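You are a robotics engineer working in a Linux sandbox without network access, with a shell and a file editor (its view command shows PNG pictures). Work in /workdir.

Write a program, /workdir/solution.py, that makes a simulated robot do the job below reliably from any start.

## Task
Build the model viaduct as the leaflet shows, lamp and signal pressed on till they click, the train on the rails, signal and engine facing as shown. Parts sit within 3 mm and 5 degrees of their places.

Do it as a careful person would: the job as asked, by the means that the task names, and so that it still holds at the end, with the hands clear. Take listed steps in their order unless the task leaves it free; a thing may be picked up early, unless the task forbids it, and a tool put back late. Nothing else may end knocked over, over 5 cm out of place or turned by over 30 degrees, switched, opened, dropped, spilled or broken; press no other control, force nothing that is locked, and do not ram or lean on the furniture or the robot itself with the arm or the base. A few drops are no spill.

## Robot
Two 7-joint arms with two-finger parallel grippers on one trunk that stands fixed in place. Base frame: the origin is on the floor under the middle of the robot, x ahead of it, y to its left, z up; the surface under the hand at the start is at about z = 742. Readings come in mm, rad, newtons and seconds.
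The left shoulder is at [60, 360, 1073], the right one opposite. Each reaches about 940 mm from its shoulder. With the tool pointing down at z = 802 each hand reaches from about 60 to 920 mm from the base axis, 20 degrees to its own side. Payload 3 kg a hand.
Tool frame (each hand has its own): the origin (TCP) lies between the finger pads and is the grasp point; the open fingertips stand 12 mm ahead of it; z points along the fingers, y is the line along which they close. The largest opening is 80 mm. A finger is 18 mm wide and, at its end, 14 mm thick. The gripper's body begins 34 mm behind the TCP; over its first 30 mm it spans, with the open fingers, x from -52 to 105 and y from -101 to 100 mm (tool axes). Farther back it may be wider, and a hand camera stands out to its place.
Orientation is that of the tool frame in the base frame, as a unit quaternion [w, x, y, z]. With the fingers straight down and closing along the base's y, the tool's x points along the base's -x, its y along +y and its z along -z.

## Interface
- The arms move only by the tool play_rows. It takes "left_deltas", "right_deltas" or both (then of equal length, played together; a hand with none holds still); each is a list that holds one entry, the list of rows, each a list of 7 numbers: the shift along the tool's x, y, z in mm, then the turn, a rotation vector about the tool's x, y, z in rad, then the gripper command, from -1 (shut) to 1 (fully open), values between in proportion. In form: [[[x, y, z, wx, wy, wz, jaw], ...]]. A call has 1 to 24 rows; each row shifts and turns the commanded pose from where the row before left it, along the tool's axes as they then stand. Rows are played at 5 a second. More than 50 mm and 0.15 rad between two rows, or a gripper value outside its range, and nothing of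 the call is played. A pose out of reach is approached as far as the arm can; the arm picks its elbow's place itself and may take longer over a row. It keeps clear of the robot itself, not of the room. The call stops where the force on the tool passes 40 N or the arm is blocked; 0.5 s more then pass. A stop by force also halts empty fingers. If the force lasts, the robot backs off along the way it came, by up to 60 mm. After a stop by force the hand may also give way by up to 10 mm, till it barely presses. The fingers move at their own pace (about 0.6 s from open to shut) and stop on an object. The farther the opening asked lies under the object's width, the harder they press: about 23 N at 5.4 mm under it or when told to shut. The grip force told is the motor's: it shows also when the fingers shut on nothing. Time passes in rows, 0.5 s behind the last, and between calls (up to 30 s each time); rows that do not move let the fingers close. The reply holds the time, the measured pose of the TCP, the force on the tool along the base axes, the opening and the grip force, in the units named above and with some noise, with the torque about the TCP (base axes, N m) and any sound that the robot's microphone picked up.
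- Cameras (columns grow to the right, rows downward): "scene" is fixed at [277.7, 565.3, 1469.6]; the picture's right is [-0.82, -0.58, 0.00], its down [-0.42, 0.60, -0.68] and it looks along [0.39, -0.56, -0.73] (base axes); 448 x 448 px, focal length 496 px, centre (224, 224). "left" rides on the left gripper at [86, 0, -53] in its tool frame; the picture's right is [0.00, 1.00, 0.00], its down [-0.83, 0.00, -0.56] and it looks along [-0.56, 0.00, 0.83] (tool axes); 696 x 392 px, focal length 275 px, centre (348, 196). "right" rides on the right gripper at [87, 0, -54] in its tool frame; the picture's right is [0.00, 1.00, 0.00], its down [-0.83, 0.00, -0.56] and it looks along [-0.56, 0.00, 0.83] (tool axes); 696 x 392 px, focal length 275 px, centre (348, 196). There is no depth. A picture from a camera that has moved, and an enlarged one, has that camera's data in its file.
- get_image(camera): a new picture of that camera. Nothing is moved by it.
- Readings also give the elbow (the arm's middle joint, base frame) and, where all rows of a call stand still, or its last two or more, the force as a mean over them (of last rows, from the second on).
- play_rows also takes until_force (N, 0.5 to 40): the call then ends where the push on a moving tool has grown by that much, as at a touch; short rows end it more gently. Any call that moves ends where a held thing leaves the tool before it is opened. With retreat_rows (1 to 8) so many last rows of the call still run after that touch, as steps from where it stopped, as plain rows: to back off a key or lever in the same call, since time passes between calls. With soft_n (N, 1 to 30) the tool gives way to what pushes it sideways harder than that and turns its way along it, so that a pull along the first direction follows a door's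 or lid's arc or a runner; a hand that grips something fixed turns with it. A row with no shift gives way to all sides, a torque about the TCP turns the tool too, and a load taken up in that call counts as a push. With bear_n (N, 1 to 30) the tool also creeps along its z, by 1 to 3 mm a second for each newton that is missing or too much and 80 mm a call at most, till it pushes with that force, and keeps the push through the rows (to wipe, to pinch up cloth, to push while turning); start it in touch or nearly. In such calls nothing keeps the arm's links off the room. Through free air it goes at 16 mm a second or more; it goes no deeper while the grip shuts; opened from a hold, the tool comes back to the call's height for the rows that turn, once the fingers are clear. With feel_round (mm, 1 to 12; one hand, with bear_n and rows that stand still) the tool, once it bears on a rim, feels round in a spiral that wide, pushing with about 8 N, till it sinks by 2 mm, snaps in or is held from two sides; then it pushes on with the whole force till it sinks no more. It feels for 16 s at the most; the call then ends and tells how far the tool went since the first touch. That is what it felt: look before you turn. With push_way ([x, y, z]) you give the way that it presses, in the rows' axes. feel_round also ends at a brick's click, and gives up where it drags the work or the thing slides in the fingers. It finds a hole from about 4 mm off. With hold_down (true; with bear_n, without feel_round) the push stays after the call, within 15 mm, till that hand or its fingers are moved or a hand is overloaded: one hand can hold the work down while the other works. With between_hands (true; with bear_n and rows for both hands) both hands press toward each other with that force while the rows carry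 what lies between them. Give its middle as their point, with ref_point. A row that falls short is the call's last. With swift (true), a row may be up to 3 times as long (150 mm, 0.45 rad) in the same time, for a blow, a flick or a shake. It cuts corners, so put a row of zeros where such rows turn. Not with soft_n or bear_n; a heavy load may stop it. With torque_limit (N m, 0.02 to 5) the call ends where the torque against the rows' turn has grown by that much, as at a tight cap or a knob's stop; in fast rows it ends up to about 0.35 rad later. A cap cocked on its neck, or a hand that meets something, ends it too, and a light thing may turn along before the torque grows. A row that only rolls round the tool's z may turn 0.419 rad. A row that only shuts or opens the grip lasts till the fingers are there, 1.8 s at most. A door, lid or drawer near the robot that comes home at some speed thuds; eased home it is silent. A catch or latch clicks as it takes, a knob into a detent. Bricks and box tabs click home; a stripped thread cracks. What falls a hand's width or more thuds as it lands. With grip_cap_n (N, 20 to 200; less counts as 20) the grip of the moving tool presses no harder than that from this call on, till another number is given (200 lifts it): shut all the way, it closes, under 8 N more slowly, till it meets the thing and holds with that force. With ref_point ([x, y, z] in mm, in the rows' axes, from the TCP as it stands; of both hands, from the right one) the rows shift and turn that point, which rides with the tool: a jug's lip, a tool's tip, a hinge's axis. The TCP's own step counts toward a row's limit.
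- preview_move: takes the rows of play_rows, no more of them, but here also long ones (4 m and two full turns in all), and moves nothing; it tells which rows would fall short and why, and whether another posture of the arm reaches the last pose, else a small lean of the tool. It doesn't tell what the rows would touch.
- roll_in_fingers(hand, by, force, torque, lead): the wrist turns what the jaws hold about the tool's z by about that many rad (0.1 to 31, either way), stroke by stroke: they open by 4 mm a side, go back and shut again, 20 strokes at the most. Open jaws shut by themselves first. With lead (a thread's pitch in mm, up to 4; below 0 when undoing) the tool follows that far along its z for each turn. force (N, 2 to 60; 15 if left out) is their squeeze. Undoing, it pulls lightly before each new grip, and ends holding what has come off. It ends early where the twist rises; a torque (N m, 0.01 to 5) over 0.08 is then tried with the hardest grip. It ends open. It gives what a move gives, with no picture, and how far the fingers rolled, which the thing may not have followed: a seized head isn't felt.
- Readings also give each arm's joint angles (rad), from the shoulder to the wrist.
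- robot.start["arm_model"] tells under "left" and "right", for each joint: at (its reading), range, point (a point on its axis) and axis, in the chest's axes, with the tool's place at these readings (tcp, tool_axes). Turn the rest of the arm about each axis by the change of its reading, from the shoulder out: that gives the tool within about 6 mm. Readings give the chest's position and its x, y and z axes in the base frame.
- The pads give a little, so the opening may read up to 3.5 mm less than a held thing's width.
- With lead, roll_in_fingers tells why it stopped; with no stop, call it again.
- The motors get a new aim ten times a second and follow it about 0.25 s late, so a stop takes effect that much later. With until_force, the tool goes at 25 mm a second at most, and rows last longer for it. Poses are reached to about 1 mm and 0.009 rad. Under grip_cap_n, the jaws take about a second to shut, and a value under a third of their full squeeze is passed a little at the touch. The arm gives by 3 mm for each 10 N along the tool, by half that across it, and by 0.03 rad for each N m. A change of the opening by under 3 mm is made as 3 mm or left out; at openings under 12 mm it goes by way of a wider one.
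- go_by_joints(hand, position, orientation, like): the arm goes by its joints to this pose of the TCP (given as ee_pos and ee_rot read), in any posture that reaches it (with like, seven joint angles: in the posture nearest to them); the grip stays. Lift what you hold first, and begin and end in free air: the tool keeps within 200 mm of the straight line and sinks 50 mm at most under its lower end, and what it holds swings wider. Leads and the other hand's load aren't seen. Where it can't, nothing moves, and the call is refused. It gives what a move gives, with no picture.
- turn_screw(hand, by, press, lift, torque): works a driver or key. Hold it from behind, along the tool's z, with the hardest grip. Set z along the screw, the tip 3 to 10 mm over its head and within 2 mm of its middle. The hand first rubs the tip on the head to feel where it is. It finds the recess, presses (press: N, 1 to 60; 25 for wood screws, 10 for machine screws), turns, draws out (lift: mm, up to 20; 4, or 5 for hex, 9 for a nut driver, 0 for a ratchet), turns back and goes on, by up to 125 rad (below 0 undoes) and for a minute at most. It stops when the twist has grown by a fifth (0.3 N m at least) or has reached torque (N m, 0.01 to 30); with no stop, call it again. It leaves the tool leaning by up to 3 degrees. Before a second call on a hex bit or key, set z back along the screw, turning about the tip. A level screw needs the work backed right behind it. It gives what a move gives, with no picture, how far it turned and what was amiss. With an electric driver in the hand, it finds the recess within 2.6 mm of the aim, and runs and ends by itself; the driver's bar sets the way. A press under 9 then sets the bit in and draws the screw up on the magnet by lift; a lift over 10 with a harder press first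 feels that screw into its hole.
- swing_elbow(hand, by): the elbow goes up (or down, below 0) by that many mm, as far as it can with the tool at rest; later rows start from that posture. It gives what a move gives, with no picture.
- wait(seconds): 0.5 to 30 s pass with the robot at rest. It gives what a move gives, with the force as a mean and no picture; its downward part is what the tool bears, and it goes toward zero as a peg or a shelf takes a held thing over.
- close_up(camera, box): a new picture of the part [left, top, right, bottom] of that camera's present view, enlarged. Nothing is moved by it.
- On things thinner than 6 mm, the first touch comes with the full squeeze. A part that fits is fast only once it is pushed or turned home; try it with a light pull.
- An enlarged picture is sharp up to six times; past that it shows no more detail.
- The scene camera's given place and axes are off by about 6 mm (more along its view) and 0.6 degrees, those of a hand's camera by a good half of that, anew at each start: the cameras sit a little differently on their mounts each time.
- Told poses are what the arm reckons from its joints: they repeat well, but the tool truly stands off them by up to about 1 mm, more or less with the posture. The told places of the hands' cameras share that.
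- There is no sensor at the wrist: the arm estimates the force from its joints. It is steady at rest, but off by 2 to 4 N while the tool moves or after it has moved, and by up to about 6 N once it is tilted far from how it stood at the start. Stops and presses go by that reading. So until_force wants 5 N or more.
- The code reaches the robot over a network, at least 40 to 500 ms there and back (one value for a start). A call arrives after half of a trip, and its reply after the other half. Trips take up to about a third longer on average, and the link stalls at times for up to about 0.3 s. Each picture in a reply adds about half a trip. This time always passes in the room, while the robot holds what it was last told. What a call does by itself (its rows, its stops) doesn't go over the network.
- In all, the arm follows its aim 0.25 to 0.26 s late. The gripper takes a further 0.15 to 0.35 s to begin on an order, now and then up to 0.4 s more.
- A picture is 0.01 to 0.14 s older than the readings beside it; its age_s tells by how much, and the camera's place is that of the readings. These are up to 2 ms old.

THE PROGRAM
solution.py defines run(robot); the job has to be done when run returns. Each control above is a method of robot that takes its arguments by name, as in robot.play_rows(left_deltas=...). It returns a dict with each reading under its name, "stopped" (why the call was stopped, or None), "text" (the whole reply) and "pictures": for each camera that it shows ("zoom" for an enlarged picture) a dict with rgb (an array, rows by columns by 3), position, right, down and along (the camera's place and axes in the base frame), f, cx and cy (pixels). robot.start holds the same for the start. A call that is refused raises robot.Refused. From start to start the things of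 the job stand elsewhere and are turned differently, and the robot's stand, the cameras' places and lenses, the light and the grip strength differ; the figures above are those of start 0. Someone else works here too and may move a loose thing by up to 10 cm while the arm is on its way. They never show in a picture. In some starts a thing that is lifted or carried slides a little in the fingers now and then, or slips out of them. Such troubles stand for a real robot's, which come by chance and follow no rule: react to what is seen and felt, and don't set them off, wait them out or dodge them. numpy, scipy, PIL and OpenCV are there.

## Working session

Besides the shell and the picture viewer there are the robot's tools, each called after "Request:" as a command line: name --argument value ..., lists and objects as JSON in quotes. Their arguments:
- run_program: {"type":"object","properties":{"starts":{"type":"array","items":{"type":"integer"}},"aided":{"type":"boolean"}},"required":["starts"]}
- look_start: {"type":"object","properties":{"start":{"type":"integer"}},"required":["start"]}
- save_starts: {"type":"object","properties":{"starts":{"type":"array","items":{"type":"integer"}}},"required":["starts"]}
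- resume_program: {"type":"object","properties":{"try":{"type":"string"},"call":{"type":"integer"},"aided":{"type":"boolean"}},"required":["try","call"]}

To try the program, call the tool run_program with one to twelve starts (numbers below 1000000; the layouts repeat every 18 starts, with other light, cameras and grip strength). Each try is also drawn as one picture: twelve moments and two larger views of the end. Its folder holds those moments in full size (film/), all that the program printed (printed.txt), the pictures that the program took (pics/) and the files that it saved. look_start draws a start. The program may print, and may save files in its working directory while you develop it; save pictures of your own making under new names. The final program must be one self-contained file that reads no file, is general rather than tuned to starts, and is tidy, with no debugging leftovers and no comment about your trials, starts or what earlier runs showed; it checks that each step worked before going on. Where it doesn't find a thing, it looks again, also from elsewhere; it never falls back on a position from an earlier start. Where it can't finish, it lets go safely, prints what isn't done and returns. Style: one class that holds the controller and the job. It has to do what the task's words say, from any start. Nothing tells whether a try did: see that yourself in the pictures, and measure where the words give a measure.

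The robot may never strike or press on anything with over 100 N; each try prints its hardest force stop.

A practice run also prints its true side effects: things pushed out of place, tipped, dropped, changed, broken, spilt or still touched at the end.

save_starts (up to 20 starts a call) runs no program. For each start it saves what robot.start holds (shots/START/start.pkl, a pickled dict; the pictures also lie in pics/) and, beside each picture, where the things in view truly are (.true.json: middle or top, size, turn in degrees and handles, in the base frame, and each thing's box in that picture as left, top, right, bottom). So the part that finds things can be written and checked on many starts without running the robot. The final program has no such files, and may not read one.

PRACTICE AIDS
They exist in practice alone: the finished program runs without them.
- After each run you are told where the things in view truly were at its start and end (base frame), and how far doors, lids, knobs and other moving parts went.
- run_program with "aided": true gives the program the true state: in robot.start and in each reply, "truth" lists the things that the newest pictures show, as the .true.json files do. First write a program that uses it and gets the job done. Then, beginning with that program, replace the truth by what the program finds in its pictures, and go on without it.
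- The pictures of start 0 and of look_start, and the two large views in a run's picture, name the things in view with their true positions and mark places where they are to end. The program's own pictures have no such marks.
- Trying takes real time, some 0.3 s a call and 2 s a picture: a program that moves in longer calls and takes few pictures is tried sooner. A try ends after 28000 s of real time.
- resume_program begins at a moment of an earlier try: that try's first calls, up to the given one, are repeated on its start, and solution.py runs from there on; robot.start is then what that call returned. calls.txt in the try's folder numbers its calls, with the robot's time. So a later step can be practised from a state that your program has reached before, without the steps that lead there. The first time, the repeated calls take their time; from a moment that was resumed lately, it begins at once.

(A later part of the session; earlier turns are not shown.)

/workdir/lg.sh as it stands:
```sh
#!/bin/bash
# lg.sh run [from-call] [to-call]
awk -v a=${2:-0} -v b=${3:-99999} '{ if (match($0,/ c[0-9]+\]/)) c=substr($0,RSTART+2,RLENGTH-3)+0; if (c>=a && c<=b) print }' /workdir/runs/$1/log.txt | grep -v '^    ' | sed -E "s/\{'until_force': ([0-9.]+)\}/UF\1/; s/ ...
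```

```bash
cd /workdir && W=190 ./lg.sh 035_start64 215 305
```

```text
[c215] play r 5 UF10 t=607 [ 779.6 -126.9 884.9] err [-0.1 -0.1 -0.5] 0.32 F [-0.1, 0.2, 0.1] gap 35.80 el 1211 
[c216] load v51 arch 0.75 <779.9,-126.6,849.0 yaw83.4 tilt0.4> d [-0.1 -0.1 0. ] [0. 0.1 0.1]
[c216] site v51 asm 0.84 <787.3,-57.1,742.5 yaw83.3 tilt0.1> d [-0. 0. 0.1] [-0. -0.2 0.1]
[c216] miss [0.8 0.3 0.7]
[c217] play r 1 UF10 t=609 [ 779.4 -127.5 884.5] err [ 0.5 -0.5 0.1] 0.19 F [-0.4, -0.3, 0.2] gap 35.80 el 1214 
[c218] play r 24 UF7 t=614 [ 778.6 -127.1 850.9] err [-0.3 -0.1 -0. ] 0.19 F [0.0, -0.1, 0.2] gap 35.80 el 1200 
[c219] play r 8 UF7 t=616 [ 779. -126.9 842.4] err [0.1 0.1 2. ] 0.30 F [-0.5, -1.2, 4.4] gap 35.80 el 1194 
[c219] landed -0.46
[c220] play r 1 t=618 [ 778.9 -126.9 842.3] err [-0. 0.1 1.9] 0.39 F [0.0, -1.0, 0.7] gap 44.90 el 1195 
[c221] play r 7 t=620 [ 779.2 -127.3 886.2] err [ 0.1 -0.3 -0.2] 0.38 F [0.1, -0.1, -0.9] gap 44.90 el 1213 
[c222] built v52 arch 0.95 <779.2,-126.8,806.7 yaw83.4 tilt0.1> d [-0. -0.2 0.2] [-0. 0. 0.1]
[c222] state 292
[c222] PLAN arch right cost 1.09 w 36 lean 15 15 from <705.8,138.4,742.1 yaw13.9 tilt0.3> to slot
[c223] play r 13 t=625 [704.5 138. 829.5] err [-0.1 -0.5 -0.5] 0.15 F [1.0, -0.3, 0.3] gap 44.90 el 1152 
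[c224] loose v53 arch 0.95 <705.3,138.2,742.6 yaw14.0 tilt0.4> d [-0.3 -0.3 0.5] [0.2 0.6 0.1]
[c225] play r 4 UF10 t=627 [703.8 138.5 815.5] err [-0.7 0.6 -0. ] 0.30 F [-0.2, -0.2, 0.5] gap 44.90 el 1144 
[c226] play r 9 UF7 t=630 [704. 138.2 780.6] err [-0.5 0.2 0.1] 0.30 F [-1.1, 0.1, 0.6] gap 44.90 el 1120 
[c227] play r 1 t=631 [703.9 138.3 780.8] err [-0.6 0.3 0.3] 0.30 F [-1.3, 0.2, 0.8] gap 35.80 el 1120 
[c228] play r 5 t=633 [704.5 138.7 806.6] err [0.2 0.6 1. ] 0.28 F [0.3, -0.7, -0.9] gap 35.80 el 1136 
[c229] play r 18 t=638 [741.2 17.7 905.7] err [ 0.1 0.4 -0.2] 0.13 F [-0.9, -1.3, -1.6] gap 35.80 el 1220 
[c230] load v54 arch 0.74 <741.4,19.2,867.5 yaw83.7 tilt0.3> d [-0.4 0. -0. ] [-0.2 -0.1 0.4]
[c230] site v54 asm 0.84 <787.8,-57.2,742.4 yaw83.4 tilt0.1> d [ 0.1 0.1 -0.1] [ 0.2 -0.2 0. ]
[c231] play r 7 t=640 [796.4 10.9 899.8] err [0.1 0.2 0.2] 0.39 F [-0.1, -0.6, 0.0] gap 35.80 el 1137 
[c232] play r 5 UF10 t=642 [796.5 11.2 887.6] err [0.2 0.5 0.2] 0.34 F [-0.3, -0.2, -1.1] gap 35.80 el 1131 
[c233] load v55 arch 0.76 <796.8,12.4,849.0 yaw83.6 tilt0.3> d [ 0.1 -0.2 0. ] [-0.1 -0.1 -0.1]
[c233] site v55 asm 0.85 <787.7,-57.2,742.6 yaw83.4 tilt0.1> d [ 0.1 0. -0.1] [ 0.3 -0.2 0.1]
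[c233] miss [1.2 0.5 1. ]
[c234] play r 1 UF10 t=644 [795.6 10. 887. ] err [ 0.2 -0.3 0.3] 0.33 F [-0.5, -1.0, -0.7] gap 35.80 el 1136 
[c235] play r 24 UF7 t=649 [795.1 9.8 852.1] err [-0.3 -0.5 -1.1] 0.11 F [0.9, -0.2, -1.2] gap 35.80 el 1119 
[c236] play r 8 UF7 t=652 [795.2 10. 845.2] err [-0.2 -0.3 2.5] 0.23 F [-0.6, 0.2, 4.5] gap 35.80 el 1115 
[c236] landed 0.03
[c237] play r 1 t=653 [795.1 9.9 845.1] err [-0.3 -0.4 2.4] 0.33 F [0.1, -0.3, -0.1] gap 44.90 el 1115 
[c238] play r 7 t=655 [795.2 10.2 887.1] err [-0.4 0.1 -2.1] 0.33 F [-0.4, -1.2, -0.3] gap 44.90 el 1137 
[c239] built v56 arch 0.93 <795.4,11.5,806.4 yaw83.0 tilt0.3> d [-0.5 -0.5 -0.4] [-0.3 -0.2 -0.3]
[c239] state 292
[c239] PLAN arch left cost 13.77 w 36 lean 30 30 from <741.4,281.2,742.3 yaw159.1 tilt0.4> to slot
[c240] play l 1 t=658 [ 379.7 479.4 1060.2] err [-0.3 -0.2 -0. ] 0.16 F [-0.1, 0.2, -1.9] gap 44.60 el 1369 
[c241] play r 17 t=662 [ 380.1 -480.8 1058.6] err [ 0.1 -0.8 -1.4] 0.26 F [-0.3, -1.1, 0.3] gap 44.90 el 1375 
[c242] play l 13 t=666 [716.4 291.3 825.4] err [0.8 0.8 0.2] 0.36 F [-2.1, 1.1, -0.8] gap 44.60 el 1277 
[c243] loose v57 arch 1.00 <740.9,281.4,742.3 yaw159.1 tilt0.3> d [-0.4 0.2 0. ] [-0. 0.4 0. ]
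[c244] play l 4 UF10 t=668 [715.7 291.2 810.3] err [ 0.3 0.3 -0.1] 0.45 F [-1.1, 0.8, -1.1] gap 44.60 el 1268 
[c245] play l 10 UF7 t=670 [716.1 291.4 775.4] err [0.7 0.4 0. ] 0.45 F [-1.5, 0.7, 0.6] gap 44.60 el 1244 
[c246] play l 1 t=672 [716.1 291.4 774.9] err [ 0.7 0.4 -0.5] 0.45 F [-1.8, 0.8, -0.2] gap 36.00 el 1243 
[c247] play l 5 t=674 [715.5 291.3 800.2] err [-0.2 0.1 0. ] 0.45 F [-1.1, 1.2, -2.5] gap 36.00 el 1261 
[c248] play l 24 t=680 [737.4 -23.4 901.1] err [ 1.1 0.6 -1.1] 0.45 F [-0.2, 1.0, -1.3] gap 36.00 el 1177 
[c249] play l 1 t=681 [737. -24.4 901.8] err [ 0.7 -0.4 -0.4] 0.41 F [-1.4, 0.4, -1.0] gap 36.00 el 1178 
[c250] load v58 arch 0.78 <734.0,-51.7,869.8 yaw83.3 tilt0.9> d [ 0.4 -1.3 0.6] [-1. 0.3 -0.3]
[c250] site v58 asm 0.87 <788.0,-57.4,742.3 yaw83.3 tilt0.4> d [ 0.1 -0.2 0. ] [-0. -0.2 0. ]
[c251] play l 7 t=683 [789.2 -30.4 895.8] err [-0.7 -0.6 0.1] 0.26 F [-1.3, 0.3, -0.9] gap 36.00 el 1118 
[c252] play l 5 UF10 t=685 [790. -29.6 883.9] err [ 0. -0. 0.2] 0.14 F [-0.8, 1.5, -0.7] gap 36.00 el 1109 
[c253] load v59 arch 0.74 <787.3,-55.8,850.5 yaw83.1 tilt0.6> d [-0.2 0.1 -0.1] [ 0.2 0.1 -0.4]
[c253] site v59 asm 0.85 <788.1,-57.8,742.2 yaw83.3 tilt0.4> d [ 0.2 -0.5 -0.2] [-0.1 -0.1 0. ]
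[c253] miss [0.4 2.1 1.1]
[c254] play l 1 UF10 t=687 [790.6 -30.7 882.5] err [ 0.6 0.7 -0.2] 0.46 F [-0.8, 0.8, -0.8] gap 36.00 el 1109 
[c255] play l 24 UF7 t=692 [791.1 -31.6 848.3] err [ 1.1 -0.2 -0.6] 0.40 F [-1.9, 0.9, -0.9] gap 36.00 el 1088 
[c256] play l 9 UF7 t=694 [790.3 -32.2 843.5] err [ 0.3 -0.8 0. ] 0.57 F [-1.8, 0.8, 0.1] gap 36.00 el 1086 STOP7
[c257] play l 7 UF7 t=696 [790.6 -32.1 843.4] err [ 0.6 -0.7 0. ] 0.57 F [-1.8, 0.8, 0.6] gap 36.00 el 1084 STOP6
[c257] landed 4.19
[c258] play l 7 t=698 [790.6 -32.1 883.9] err [ 0.6 -0.7 -0.3] 0.11 F [-0.8, 0.9, -1.6] gap 36.00 el 1109 
[c259] play l 1 UF10 t=699 [790.7 -29.7 882.5] err [ 0.4 -0.5 -0.2] 0.11 F [-0.9, 0.3, -1.3] gap 36.00 el 1110 
[c260] play l 24 UF7 t=705 [791.6 -30.2 848.9] err [ 1.3 -1. 0. ] 0.11 F [-1.6, -0.5, 0.5] gap 36.00 el 1089 
[c261] play l 9 UF7 t=706 [791.4 -30.5 845.1] err [ 1.1 -1.3 0. ] 0.18 F [-1.6, -1.3, 0.8] gap 36.00 el 1087 STOP6
[c262] play l 8 UF7 t=708 [791.3 -30.8 844.9] err [ 1. -1.6 0. ] 0.22 F [-0.9, -0.7, -0.4] gap 36.00 el 1087 STOP6
[c262] landed 5.68
[c263] play l 6 t=710 [791.5 -30.4 883.8] err [ 1.2 -1.2 -0.4] 0.11 F [-1.1, -0.4, -1.3] gap 36.00 el 1110 
[c264] play l 1 UF10 t=711 [790.1 -33.9 882.4] err [ 0.3 -0.3 -0.3] 0.11 F [-0.6, 0.2, -1.4] gap 36.00 el 1109 
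[c265] play l 24 UF7 t=713 [790.2 -34.1 878.9] err [ 0.4 -0.5 0. ] 0.41 F [-0.5, 0.9, 0.5] gap 36.00 el 1106 STOP7
[c266] play l 24 UF7 t=719 [790.3 -33.8 845.7] err [ 0.5 -0.2 -0.1] 0.17 F [-0.9, 1.6, -1.1] gap 36.00 el 1088 
[c267] play l 7 UF7 t=721 [790.7 -33.4 837.3] err [0.9 0.2 0.6] 0.17 F [-0.9, 1.0, -1.1] gap 36.00 el 1082 
[c267] landed -1.90
[c268] play l 1 t=722 [790.6 -33.5 837.3] err [0.8 0.1 0.6] 0.17 F [-0.7, 1.0, -0.5] gap 45.10 el 1082 
[c269] play l 7 t=724 [789.7 -33.2 881.9] err [ 0.2 0.3 -0. ] 0.17 F [-0.2, 1.5, -2.5] gap 45.10 el 1110 
[c270] built v60 arch 0.23 <785.2,-58.7,806.5 yaw84.3 tilt0.3> d [-2.4 -0.8 0.4] [0.1 0.1 1. ]
[c270] MISHAP the arch does not sit right
[c271] play l 7 t=727 [789.4 -33.2 927.3] err [0.5 0.1 0.4] 0.17 F [0.4, 0.3, -0.4] gap 45.10 el 1131 
[c271] state 292
[c272] play l 17 t=731 [ 378.7 480.1 1059.9] err [-1.3 0.1 -0.1] 0.38 F [-0.4, 0.0, -0.1] gap 45.10 el 1347 
[c273] play l 1 t=732 [ 379.3 479.3 1060.3] err [-0.2 -0.7 0.3] 0.43 F [-0.6, -0.5, 0.0] gap 45.10 el 1349 
[c274] straighten left None
[c275] play r 16 t=741 [775.3 -53.8 952.4] err [-0.5 1. -0.2] 0.13 F [-1.0, -0.9, -0.6] gap 44.90 el 1144 
[c277] play r 24 t=752 [782.1 -67. 954. ] err [0.5 0.5 0.5] 0.47 F [0.1, -0.5, 1.9] gap 44.90 el 1167 
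[c278] play r 1 t=753 [788.7 -63.9 953.8] err [-0.2 -0.1 0.5] 0.32 F [-0.7, -0.2, 1.0] gap 44.90 el 1147 
[c280] play r 24 t=762 [ 703.1 -103.1 954.6] err [ 0.4 0.3 -0.8] 0.16 F [-0.4, -0.5, -0.9] gap 44.90 el 1291 
[c281] play r 4 t=764 [786.9 -58.7 953.8] err [0.2 0.3 0.5] 0.25 F [-0.6, -1.0, 0.3] gap 44.90 el 1181 
[c283] play r 24 t=770 [775. -59.5 952.4] err [0.4 0.4 0.2] 0.39 F [-0.8, 0.4, 0.0] gap 44.90 el 1253 
[c284] play r 21 t=775 [763.6 -61.3 951. ] err [-0.3 -0.5 -0. ] 0.14 F [0.7, -0.2, 1.7] gap 44.90 el 1259 
[c285] built v61 arch 0.18 <789.1,-58.3,806.1 yaw79.4 tilt2.6> d [ 2.6 -1.1 -0.4] [ 0.5 2.8 -3.8]
[c285] closely arch [788. -61.3 825. ] 4 [0.0, 0.0, 0.25] <789.7,-28.6,789.4 yaw-95.8 tilt88.3>
[c286] play r 24 t=811 [ 728.3 -61. 1002. ] err [ 0. 0.7 -0.6] 0.06 F [-0.5, -0.5, 0.7] gap 44.90 el 1205 
[c287] play r 2 t=812 [ 726.7 -62.1 1006.3] err [ 0.6 -0.4 0.6] 0.44 F [0.0, -1.5, 0.8] gap 44.90 el 1214 
[c289] play r 24 t=821 [ 772.5 -84.5 1008.3] err [-0.5 0.2 0.2] 0.39 F [0.7, 1.0, 1.4] gap 44.90 el 1226 
[c290] play r 2 t=822 [ 795.3 -74.6 1011.8] err [-0.7 -0.4 -0.6] 0.35 F [1.4, 0.1, 0.5] gap 44.90 el 1192 
[c292] play r 10 t=826 [ 793.6 -60.8 1013. ] err [-0.1 0. 0.2] 0.25 F [0.7, -1.2, -0.4] gap 44.90 el 1255 
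[c293] site v67 asm 0.74 <787.6,-57.0,742.4 yaw83.1 tilt0.2> d [ 0. -0. -0.] [ 0. 0. -0.]
[c293] built v66 hut 0.53 <823.4,-131.3,753.5 yaw82.6 tilt0.9> d [0.4 0.2 1. ] [ 0.9 -0.1 -0.6]
[c293] built v66 arch 0.62 <779.2,-126.6,806.4 yaw83.0 tilt0.6> d [-0. -0.1 -0.1] [-0.1 0.5 -0.1]
[c293] built v67 arch 0.55 <796.2,12.9,807.4 yaw83.2 tilt0.9> d [0.2 0.6 1. ] [-0.8 0.2 0.1]
[c293] review deck 0.87 <632.5,-49.6,742.3 yaw-85.1 tilt0.3>
[c293] review parapet 0.56 <701.0,-329.9,742.1 yaw89.9 tilt1.9>
[c293] review lamp 0.73 <796.6,-283.0,750.1 yaw-90.8 tilt93.6>
[c293] review wagon 0.56 <760.3,-323.7,742.6 yaw122.7 tilt1.5>
[c293] review engine 0.60 <830.1,-343.4,742.1 yaw114.7 tilt0.2>
[c294] play r 9 t=854 [807.5 -0.1 994.2] err [-0.2 -0.3 -0.3] 0.51 F [-0.6, -0.1, -0.1] gap 44.90 el 1163 
[c296] play r 9 t=857 [782.5 -1.7 993. ] err [ 0.2 -0.1 0.8] 0.19 F [0.2, 0.8, -0.5] gap 44.90 el 1238 
[c298] play r 24 t=863 [761.2 19. 982.9] err [-0.1 -0.4 0.2] 0.40 F [0.3, -0.3, 0.8] gap 44.90 el 1229 
[c299] play r 11 t=866 [752. 29.8 978.4] err [0. 1. 0.1] 0.38 F [0.8, -0.5, -0.3] gap 44.90 el 1216 
[c301] play r 10 t=869 [741.9 -40.9 970.1] err [ 0.9 -0.5 0.3] 0.60 F [-0.9, -0.5, -0.3] gap 44.90 el 1286 
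[c302] closely arch [806.4 -2.1 866.2] 4 [0.0, 0.2] <809.2,-55.4,776.2 yaw37.4 tilt90.5>
[c303] play r 22 t=904 [ 926.8 -183.2 886.1] err [1.1 1.2 0.1] 0.23 F [0.0, 0.7, 0.1] gap 44.90 el 1072 
[c305] play r 24 t=917 [ 653.4 -195.3 935.7] err [ 0.4 -0.6 -0.1] 0.30 F [-0.2, -0.3, 0.4] gap 44.90 el 1337 
```

View /workdir/runs/035_start64/film.png

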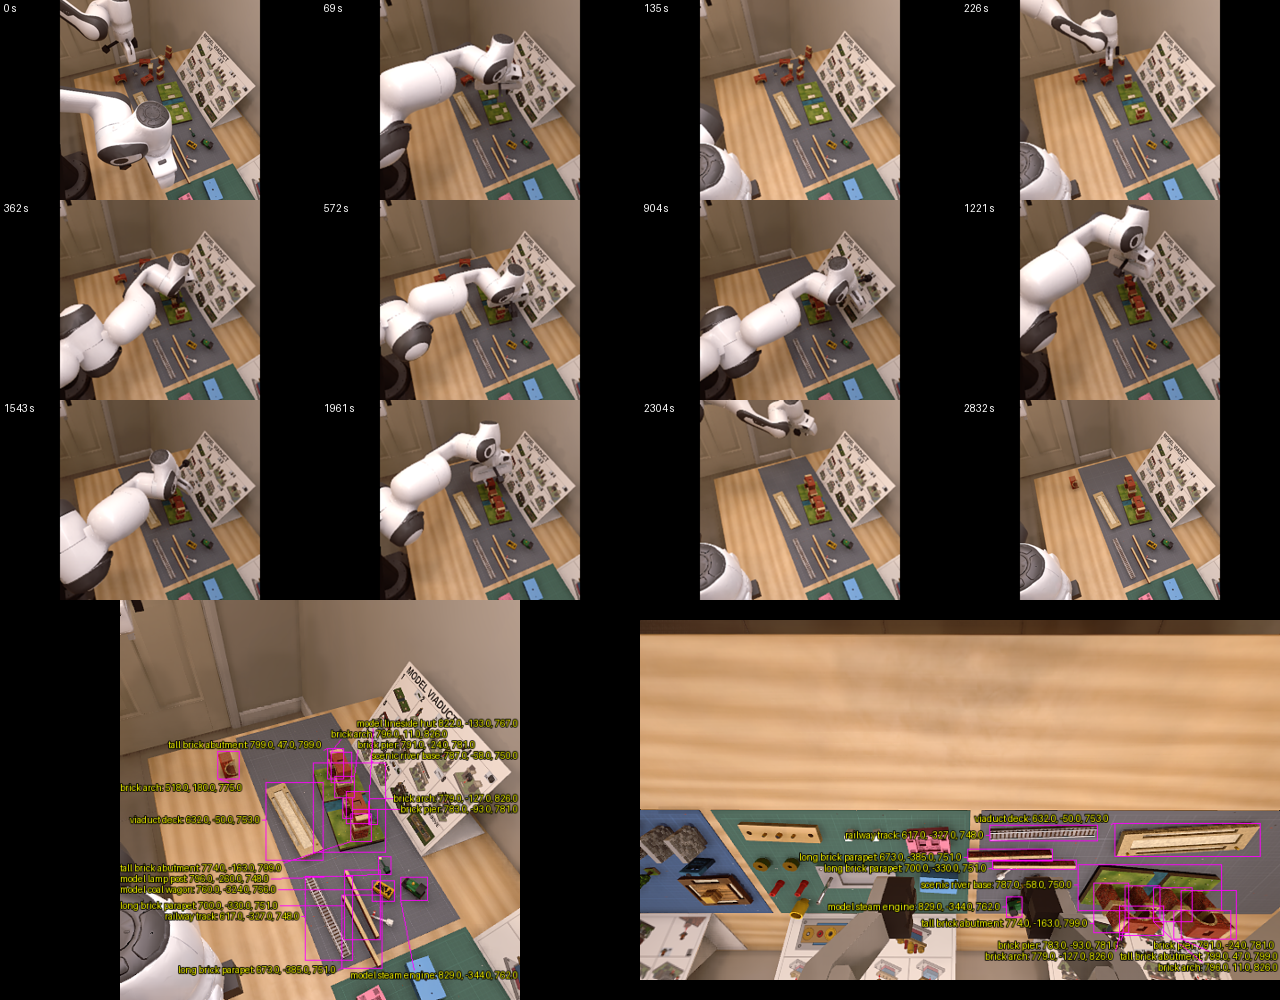

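```bash
cd /workdir && export OMP_NUM_THREADS=1 OPENBLAS_NUM_THREADS=1 && cat d58.py && cat d48.py && python d58.py 035_start64 58 59 60 61
```

```text
from dev import *
R=load_rec(sys.argv[1]); kit=make_kit(); ims={}
for n in map(int,sys.argv[2:]):
    v=rec_view(R,n); img=v.rgb.copy()
    for r in R:
        if r.get('n')==n and r['what'] in('load','built','loose'): img=overlay(v,kit[r['name']],r['frame'],img=img)
    ims[str(n)]=img
sheet(ims,list(ims),2,'v/fit.png')
from dev import *
R=load_rec(sys.argv[1]); ims={str(n):rec_view(R,int(n)).rgb for n in sys.argv[2:]}
sheet(ims,list(ims),2,'v/fit.png')
```

```bash
cd /workdir && sed -n 1,330p src/60_job.py
```

```text
# ---------------------------------------------------------------- the controller and the job

HANDS = ('left', 'right')
SIDE = {'left': 1, 'right': -1}
BENCH = (300, -620, 1040, 620)
REGRASP_COST = 9.0
PLAY = np.repeat([1.5, 0.01], 3)
FELL_SHORT = 'the arm fell short'


def other_hand(hand):
    return HANDS[1 - HANDS.index(hand)]


class ViaductBuilder:
    """Finds the kit's parts and builds them in. A step that goes amiss raises RuntimeError and is tried anew."""

    def __init__(self, robot):
        self.robot = robot
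        self.setbacks = (RuntimeError, ValueError, IndexError, robot.Refused)
        self.reading = start = robot.start
        self.kit = make_kit()
        chest = pose(start['chest position'], np.array(start['chest axes']).T)
        self.arms = {hand: make_arm(start['arm_model'][hand], chest) for hand in HANDS}
        self.aim = {hand: self.tool(hand) for hand in HANDS}
        self.opening = dict.fromkeys(HANDS, 80.0)
        self.mount = {hand: inverse(self.tool(hand)) @ told_camera(start['pictures'][hand]) for hand in HANDS}
        self.mount_error = {hand: pose() for hand in HANDS}
        self.grey = dict.fromkeys(HANDS, MAT_COLOUR)
        self.parked = dict.fromkeys(HANDS, False)
        self.load = {}
        self.phantoms = []
        self.hints = []
        self.mishaps = Counter()
        self.random = np.random.default_rng(0)
        self.clicked = self.inspected = False
        self.mat = None
        self.fixtures = np.zeros((0, 3))
        self.base = SimpleNamespace(kind=self.kit['base'], frame=None, slot=None)
        self.parts = [SimpleNamespace(kind=self.kit[name], frame=None, slot=None, last_seen=None,
                                      early_moves=0, pressed=False) for name, _, _ in STEPS]
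        self.slots = [SimpleNamespace(number=number, kind=self.kit[name], place=pose(at, turn(Z, heading)), part=None)
                      for number, (name, at, heading) in enumerate(STEPS)]

    # ------------------------------------------------------------ what stands where

    def things(self, but=()):
        """The base and the parts that stand somewhere known, as (shape, pose) pairs."""
        return [(thing.kind, thing.frame) for thing in (self.base, *self.parts)
                if thing.frame is not None and not any(thing is other for other in but)]

    def cloud(self, but=()):
        return np.vstack([self.fixtures, *(apply(frame, kind.skin) for kind, frame in self.things(but))])

    def built(self):
        return [slot for slot in self.slots if slot.part]

    def loose(self, kind=None):
        return [part for part in self.parts
                if not part.slot and part.frame is not None and (kind is None or part.kind is kind)]

    def lost(self):
        return [part for part in self.parts
                if part.frame is None and all(part is not load.part for load in self.load.values())]

    def on_model(self, point):
        return (np.abs(apply(inverse(self.base.frame), point)) < (*self.base.kind.high[:2], 160)).all()

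    def lose(self, part):
        """Notes that a part is not where it was thought to be."""
        self.unseat(part)
        part.last_seen, part.frame = apply(part.frame, part.kind.centre), None

    def doubt(self, part):
        """As lose, for a part that may never have been where it was thought to be."""
        self.lose(part)
        self.phantoms.append((part.kind, part.last_seen))

    def enter(self, part, slot):
        slot.part, part.slot, part.frame = part, slot, self.base.frame @ slot.place

    def unseat(self, part):
        if part.slot:
            part.slot.part = part.slot = None

    def move_model(self, frame):
        self.base.frame = frame
        for slot in self.built():
            slot.part.frame = frame @ slot.place

    # ------------------------------------------------------------ moving

    def tool(self, hand):
        w, x, y, z = self.reading[hand + '_ee_rot']
        return pose(self.reading[hand + '_ee_pos'], Rotation.from_quat([x, y, z, w]).as_matrix())

    def gap(self, hand):
        return self.reading[hand + '_finger_gap']

    def deltas(self, hand, way):
        """The robot's argument for the rows that lead from each pose of a way to the next."""
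        jaw = self.opening[hand] / 40 - 1
        rows = [[*twist_between(pose(), inverse(a) @ b).tolist(), jaw] for a, b in zip(way, way[1:])]
        return {hand + '_deltas': [rows]}

    def gets_through(self, hand, poses):
        """Whether the arm, from the posture that it has, can follow the poses."""
        way = [self.aim[hand], *poses[::-1 - len(poses) // 24][::-1]]
        with suppress(self.robot.Refused):
            return 'every row is in reach' in self.robot.preview_move(**self.deltas(hand, way))['text']
        return False

    def play(self, hand, poses, **options):
        """Moves the tool through the poses, a row each; gives the reason if it was stopped on the way."""
        self.parked[hand] = False
        for first in range(0, len(poses), 24):
            way = [self.aim[hand], *poses[first:first + 24]]
            self.reading = self.robot.play_rows(**self.deltas(hand, way), **options)
            stopped, tool = self.reading['stopped'], self.tool(hand)
            self.clicked |= 'snap' in self.reading['text']
            self.aim[hand] = aim = nearest_on_way(way, tool) if stopped else way[-1]
            note_play(self, hand, way[1:], options) #D
            miss = twist_between(aim, tool)
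            if not options and np.linalg.norm(self.reading[hand + '_force']) < 6:
                self.aim[hand] = twisted(aim, miss - miss.clip(-PLAY, PLAY) * np.repeat([0.6, 1], 3), aim[:3, 3])
            if not stopped and (np.abs(miss) > 5 * PLAY).any():
                stopped = FELL_SHORT
            self.check_load(hand)
            if stopped:
                return stopped
        return None

    def check_load(self, hand):
        load = self.load.get(hand)
        if load and (self.gap(hand) < max(1.0, load.width - 12) or 'left the tool' in (self.reading['stopped'] or '')):
            del self.load[hand]
            load.part.frame = self.tool(hand) @ load.offset
            self.lose(load.part)
            raise RuntimeError(f'the {load.part.kind.name} slipped out of the fingers')

    def move(self, hand, *targets):
        """Goes slowly and straight through a few poses near to things; any touch is a mishap."""
        stops = [self.aim[hand], *targets]
        stopped = self.play(hand, [tool for a, b in zip(stops, stops[1:]) for tool in line(a, b, 8)], until_force=10)
        if stopped:
            raise RuntimeError('the hand met something')

    def rise(self, hand, height):
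        self.play(hand, line(self.aim[hand], shifted(self.aim[hand], height * Z), 10))

    def back_off(self, hand):
        """Slides the open fingers off whatever is between them."""
        self.play(hand, line(self.aim[hand], shifted(self.aim[hand], 45 * way_off(self.aim[hand])), 10))

    def feel_toward(self, hand, target, force, step, slack=np.inf):
        """Goes toward a pose till the push grows by the force; tells whether it got within 'slack' mm of its height.

        The force reading wanders, so a stop short of that counts only if it happens again.
        """
        for _ in range(2):
            self.play(hand, line(self.aim[hand], target, step), until_force=force)
            if self.tool(hand)[2, 3] - target[2, 3] < slack:
                return True
        return False

    def set_jaws(self, hand, opening):
        """Opens or shuts the fingers; an order that they don't follow is given again with another width."""
        before = self.gap(hand)
        for change in (0, 4, 0, 8, 0):
            self.opening[hand] = opening + (change if opening < 70 else -change)
            self.play(hand, [self.aim[hand]])
            if abs(self.gap(hand) - opening) < max(3.2, abs(before - opening) - 2):
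                self.opening[hand] *= opening > 0
                return
        raise RuntimeError('the fingers do not follow')

    def way_to(self, hand, target, room=0.3):
        """Poses that lead to a target from above, where the hand and its load keep 'room' mm from all else."""
        arm, start, load, other = self.arms[hand], self.aim[hand], self.load.get(hand), other_hand(hand)
        opening = round(max(self.gap(hand), self.opening[hand]))
        carried = [(HAND_BODY, pose()), (fingers(opening), pose())] + ([(load.part.kind, load.offset)] if load else [])
        cloud = self.cloud()
        if other in self.load:
            cloud = np.vstack([cloud, apply(self.aim[other], self.laden_skin(other))])
        if not keeps_clear(carried, [shifted(target, rise * Z) for rise in range(0, 100, 12)], cloud, room):
            return None
        far = np.linalg.norm(target[:2, 3] - start[:2, 3]) > 80
        if load and far:
            way = low_way(arm, start, target, self.laden_skin(hand), cloud, self.mat, 12 + 0.12 * load.part.kind.radius)
            if followable(arm, [start, *way]):
                return way
        over = partial(way_over, arm, carried=carried, cloud=cloud,
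                       floor=110 * (far and not load), step=25 if load else 45)
        way = over(start, target)
        if way is None and solve_arm(arm, [target])[1][0] > 0:
            midway = pose((520, 200 * SIDE[hand], 960), turn(Y, 180))
            legs = [over(start, midway), over(midway, target)]
            way = None if None in legs else legs[0] + legs[1]
        return way

    def laden_skin(self, hand):
        load = self.load[hand]
        return np.vstack([hand_skin(load.opening), apply(load.offset, load.part.kind.skin)])

    def go(self, hand, target):
        """Goes to a pose over whatever is in the way, with the other hand out of the way."""
        self.park(other_hand(hand))
        self.travel(hand, target)

    def travel(self, hand, target):
        """Goes to a pose; where the arm's posture won't allow that, it is straightened first."""
        stopped, way = FELL_SHORT, self.way_to(hand, target)
        if way and (self.wound_up(hand) < 0.9 or hand in self.load and self.gets_through(hand, way)):
            stopped = self.play(hand, way)
        if stopped == FELL_SHORT:
            self.straighten(hand)
            way = self.way_to(hand, target)
            stopped = self.play(hand, way) if way else 'there is no clear way for the hand'
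        if stopped:
            raise RuntimeError(stopped)

    def wound_up(self, hand):
        """How far (rad) the shoulder is turned from the elbow-up posture that all planning reckons with."""
        angles, room, _ = solve_arm(self.arms[hand], [self.aim[hand]])
        return abs(angles[0, 0] - self.reading[hand + '_joint angles'][0]) if room[0] > 0.02 else np.pi

    def straighten(self, hand, target=None):
        """Takes the arm, high over the bench, by its joints into the elbow-up posture."""
        goals = [pose((x, y * SIDE[hand], 1040), turn(Y, 180))
                 for x, y in ((540, 250), (480, 80), (600, 380), (440, 300))]
        self.rise(hand, max(0, 1030 - self.aim[hand][2, 3]))
        for _ in range(3):
            for goal in goals if target is None else [target, *goals]:
                x, y, z, w = Rotation.from_matrix(goal[:3, :3]).as_quat().tolist()
                like = solve_arm(self.arms[hand], [goal])[0][0].tolist()
                with suppress(self.robot.Refused):
                    self.reading = self.robot.go_by_joints(hand=hand, position=goal[:3, 3].tolist(),
                                                           orientation=[w, x, y, z], like=like)
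                    note('straighten', hand, self.reading['stopped']) #D
                    self.aim[hand] = self.tool(hand)
                    return self.check_load(hand)
            self.play(hand, line(self.aim[hand], part_way(self.aim[hand], goals[0], 0.5), 25))
        raise RuntimeError('the arm cannot be straightened')

    def park(self, hand):
        if not self.parked[hand]:
            target = pose((380, 480 * SIDE[hand], 1060), turn(Y, 180))
            self.travel(hand, target)
            if self.wound_up(hand) > 0.45:
                self.straighten(hand, target)
            self.parked[hand] = True

    # ------------------------------------------------------------ looking

    def look(self, hand, points=None, zoom=1.0):
        """A picture from a hand's camera: its middle enlarged by the zoom, or enlarged to just show the points."""
        full = self.robot.start['pictures'][hand]
        size = np.array(full['rgb'].shape[1::-1], float)
        middle = size / 2
        if points is not None:
            camera = self.tool(hand) @ self.mount[hand] @ self.mount_error[hand]
            pixels = project(SimpleNamespace(camera=camera, f=full['f'], centre=middle), points)[0].clip(0, size)
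            zoom = np.clip(min(size / (np.ptp(pixels, axis=0) + 50)), 1, 3.5)
            middle = ((pixels.min(0) + pixels.max(0)) / 2).clip(size / 2 / zoom, size - size / 2 / zoom)
        if zoom > 1.1:
            frame = np.r_[middle - size / 2 / zoom, middle + size / 2 / zoom].clip(0, np.r_[size, size])
            picture = self.robot.close_up(camera=hand, box=frame.tolist())['pictures']['zoom']
        else:
            picture = self.robot.get_image(camera=hand)['pictures'][hand]
        camera = told_camera(picture)
        held = self.load.get(hand)
        gap = held.width if held else self.gap(hand)
        tool = camera @ inverse(self.mount[hand])
        view = make_view(picture, camera @ self.mount_error[hand], tool, gap, self.grey[hand])
        note_view(self, hand, view, picture, gap) #D
        return view

    def views_from(self, hand, spots, zoom, most=6):
        """Pictures from the first of the spots (point, heading, slant, distance) that the hand can get to."""
        self.park(other_hand(hand))
        views = []
        for point, heading, slant, distance in spots:
            targets = (looking_at(point, heading + swing, slant, distance, self.mount[hand])
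                       for swing in (0, 30, -30, 60, -60))
            target = next((target for target in targets if self.way_to(hand, target, 15)), None)
            if target is not None:
                self.travel(hand, target)
                views.append(self.look(hand, zoom=zoom))
            if len(views) == most:
                break
        return views

    def find_bench(self):
        """Finds the mat and, roughly, the base."""
        for hand, x, y in (('left', 680, 0), ('right', 720, 0), ('left', 620, 120), ('right', 620, -120)):
            views = self.views_from(hand, [((x, y, TABLE_Z), 0, 18, 440)], 1)
            layer = cache(partial(plan_layer, views, BENCH))
            found = search(views, layer, BENCH, self.base.kind, self.base.kind.rests[:1], [], count=2)
            sureness, _, frame = max(found, key=lambda item: item[0], default=(0, None, None))
            note('bench', sureness, frame) #D
            if sureness > 0.2:
                self.base.frame = frame
                self.mat = find_mat(layer, BENCH)
                self.fixtures = find_leaflets(layer, BENCH, self.mat)
                return
        raise RuntimeError('the base is nowhere to be seen')

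    def sweep(self, hand, swing=0):
        """Pictures from above of the hand's half of the mat, in a near and a far row."""
        near, right, far, left = self.mat
        ys = (right + left) / 2 + SIDE[hand] * np.array([0.04, 0.25, 0.46]) * (left - right)
        spots = [((near + 55, y, TABLE_Z), swing, 14, 400) for y in ys]
        spots += [((far - 70, y, TABLE_Z), swing + 180, 5, 420) for y in ys[::-1]]
        return self.views_from(hand, spots, 1.7)

    def calibrate_camera(self, hand):
        """Learns from looks at the base how the camera sits on its mount; gives the slanted and the upright looks."""
        for swing in (0, 20, -20):
            spots = [(self.base.frame[:3, 3], SIDE[hand] * heading + swing, slant, distance)
                     for heading, slant, distance in ((0, 34, 330), (-70, 34, 300), (-20, 15, 280), (50, 45, 290))]
            slanted, above = self.views_from(hand, spots, 1.6), self.sweep(hand, swing)
            error, frame, misfit = calibrate(slanted + above, self.base.kind, self.base.frame, (14, 7, 3))
            note('calibrate', hand, len(slanted), len(above), error[:3, 3], misfit, frame) #D
            if misfit < 1.6:
                self.mount_error[hand] = error
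                self.grey[hand] = np.median([view.grey for view in above or slanted], axis=0)
                for view in slanted + above:
                    view.camera = view.camera @ error
                self.base.frame = right_way_round(slanted, self.base.kind, frame)
                return slanted, above
```

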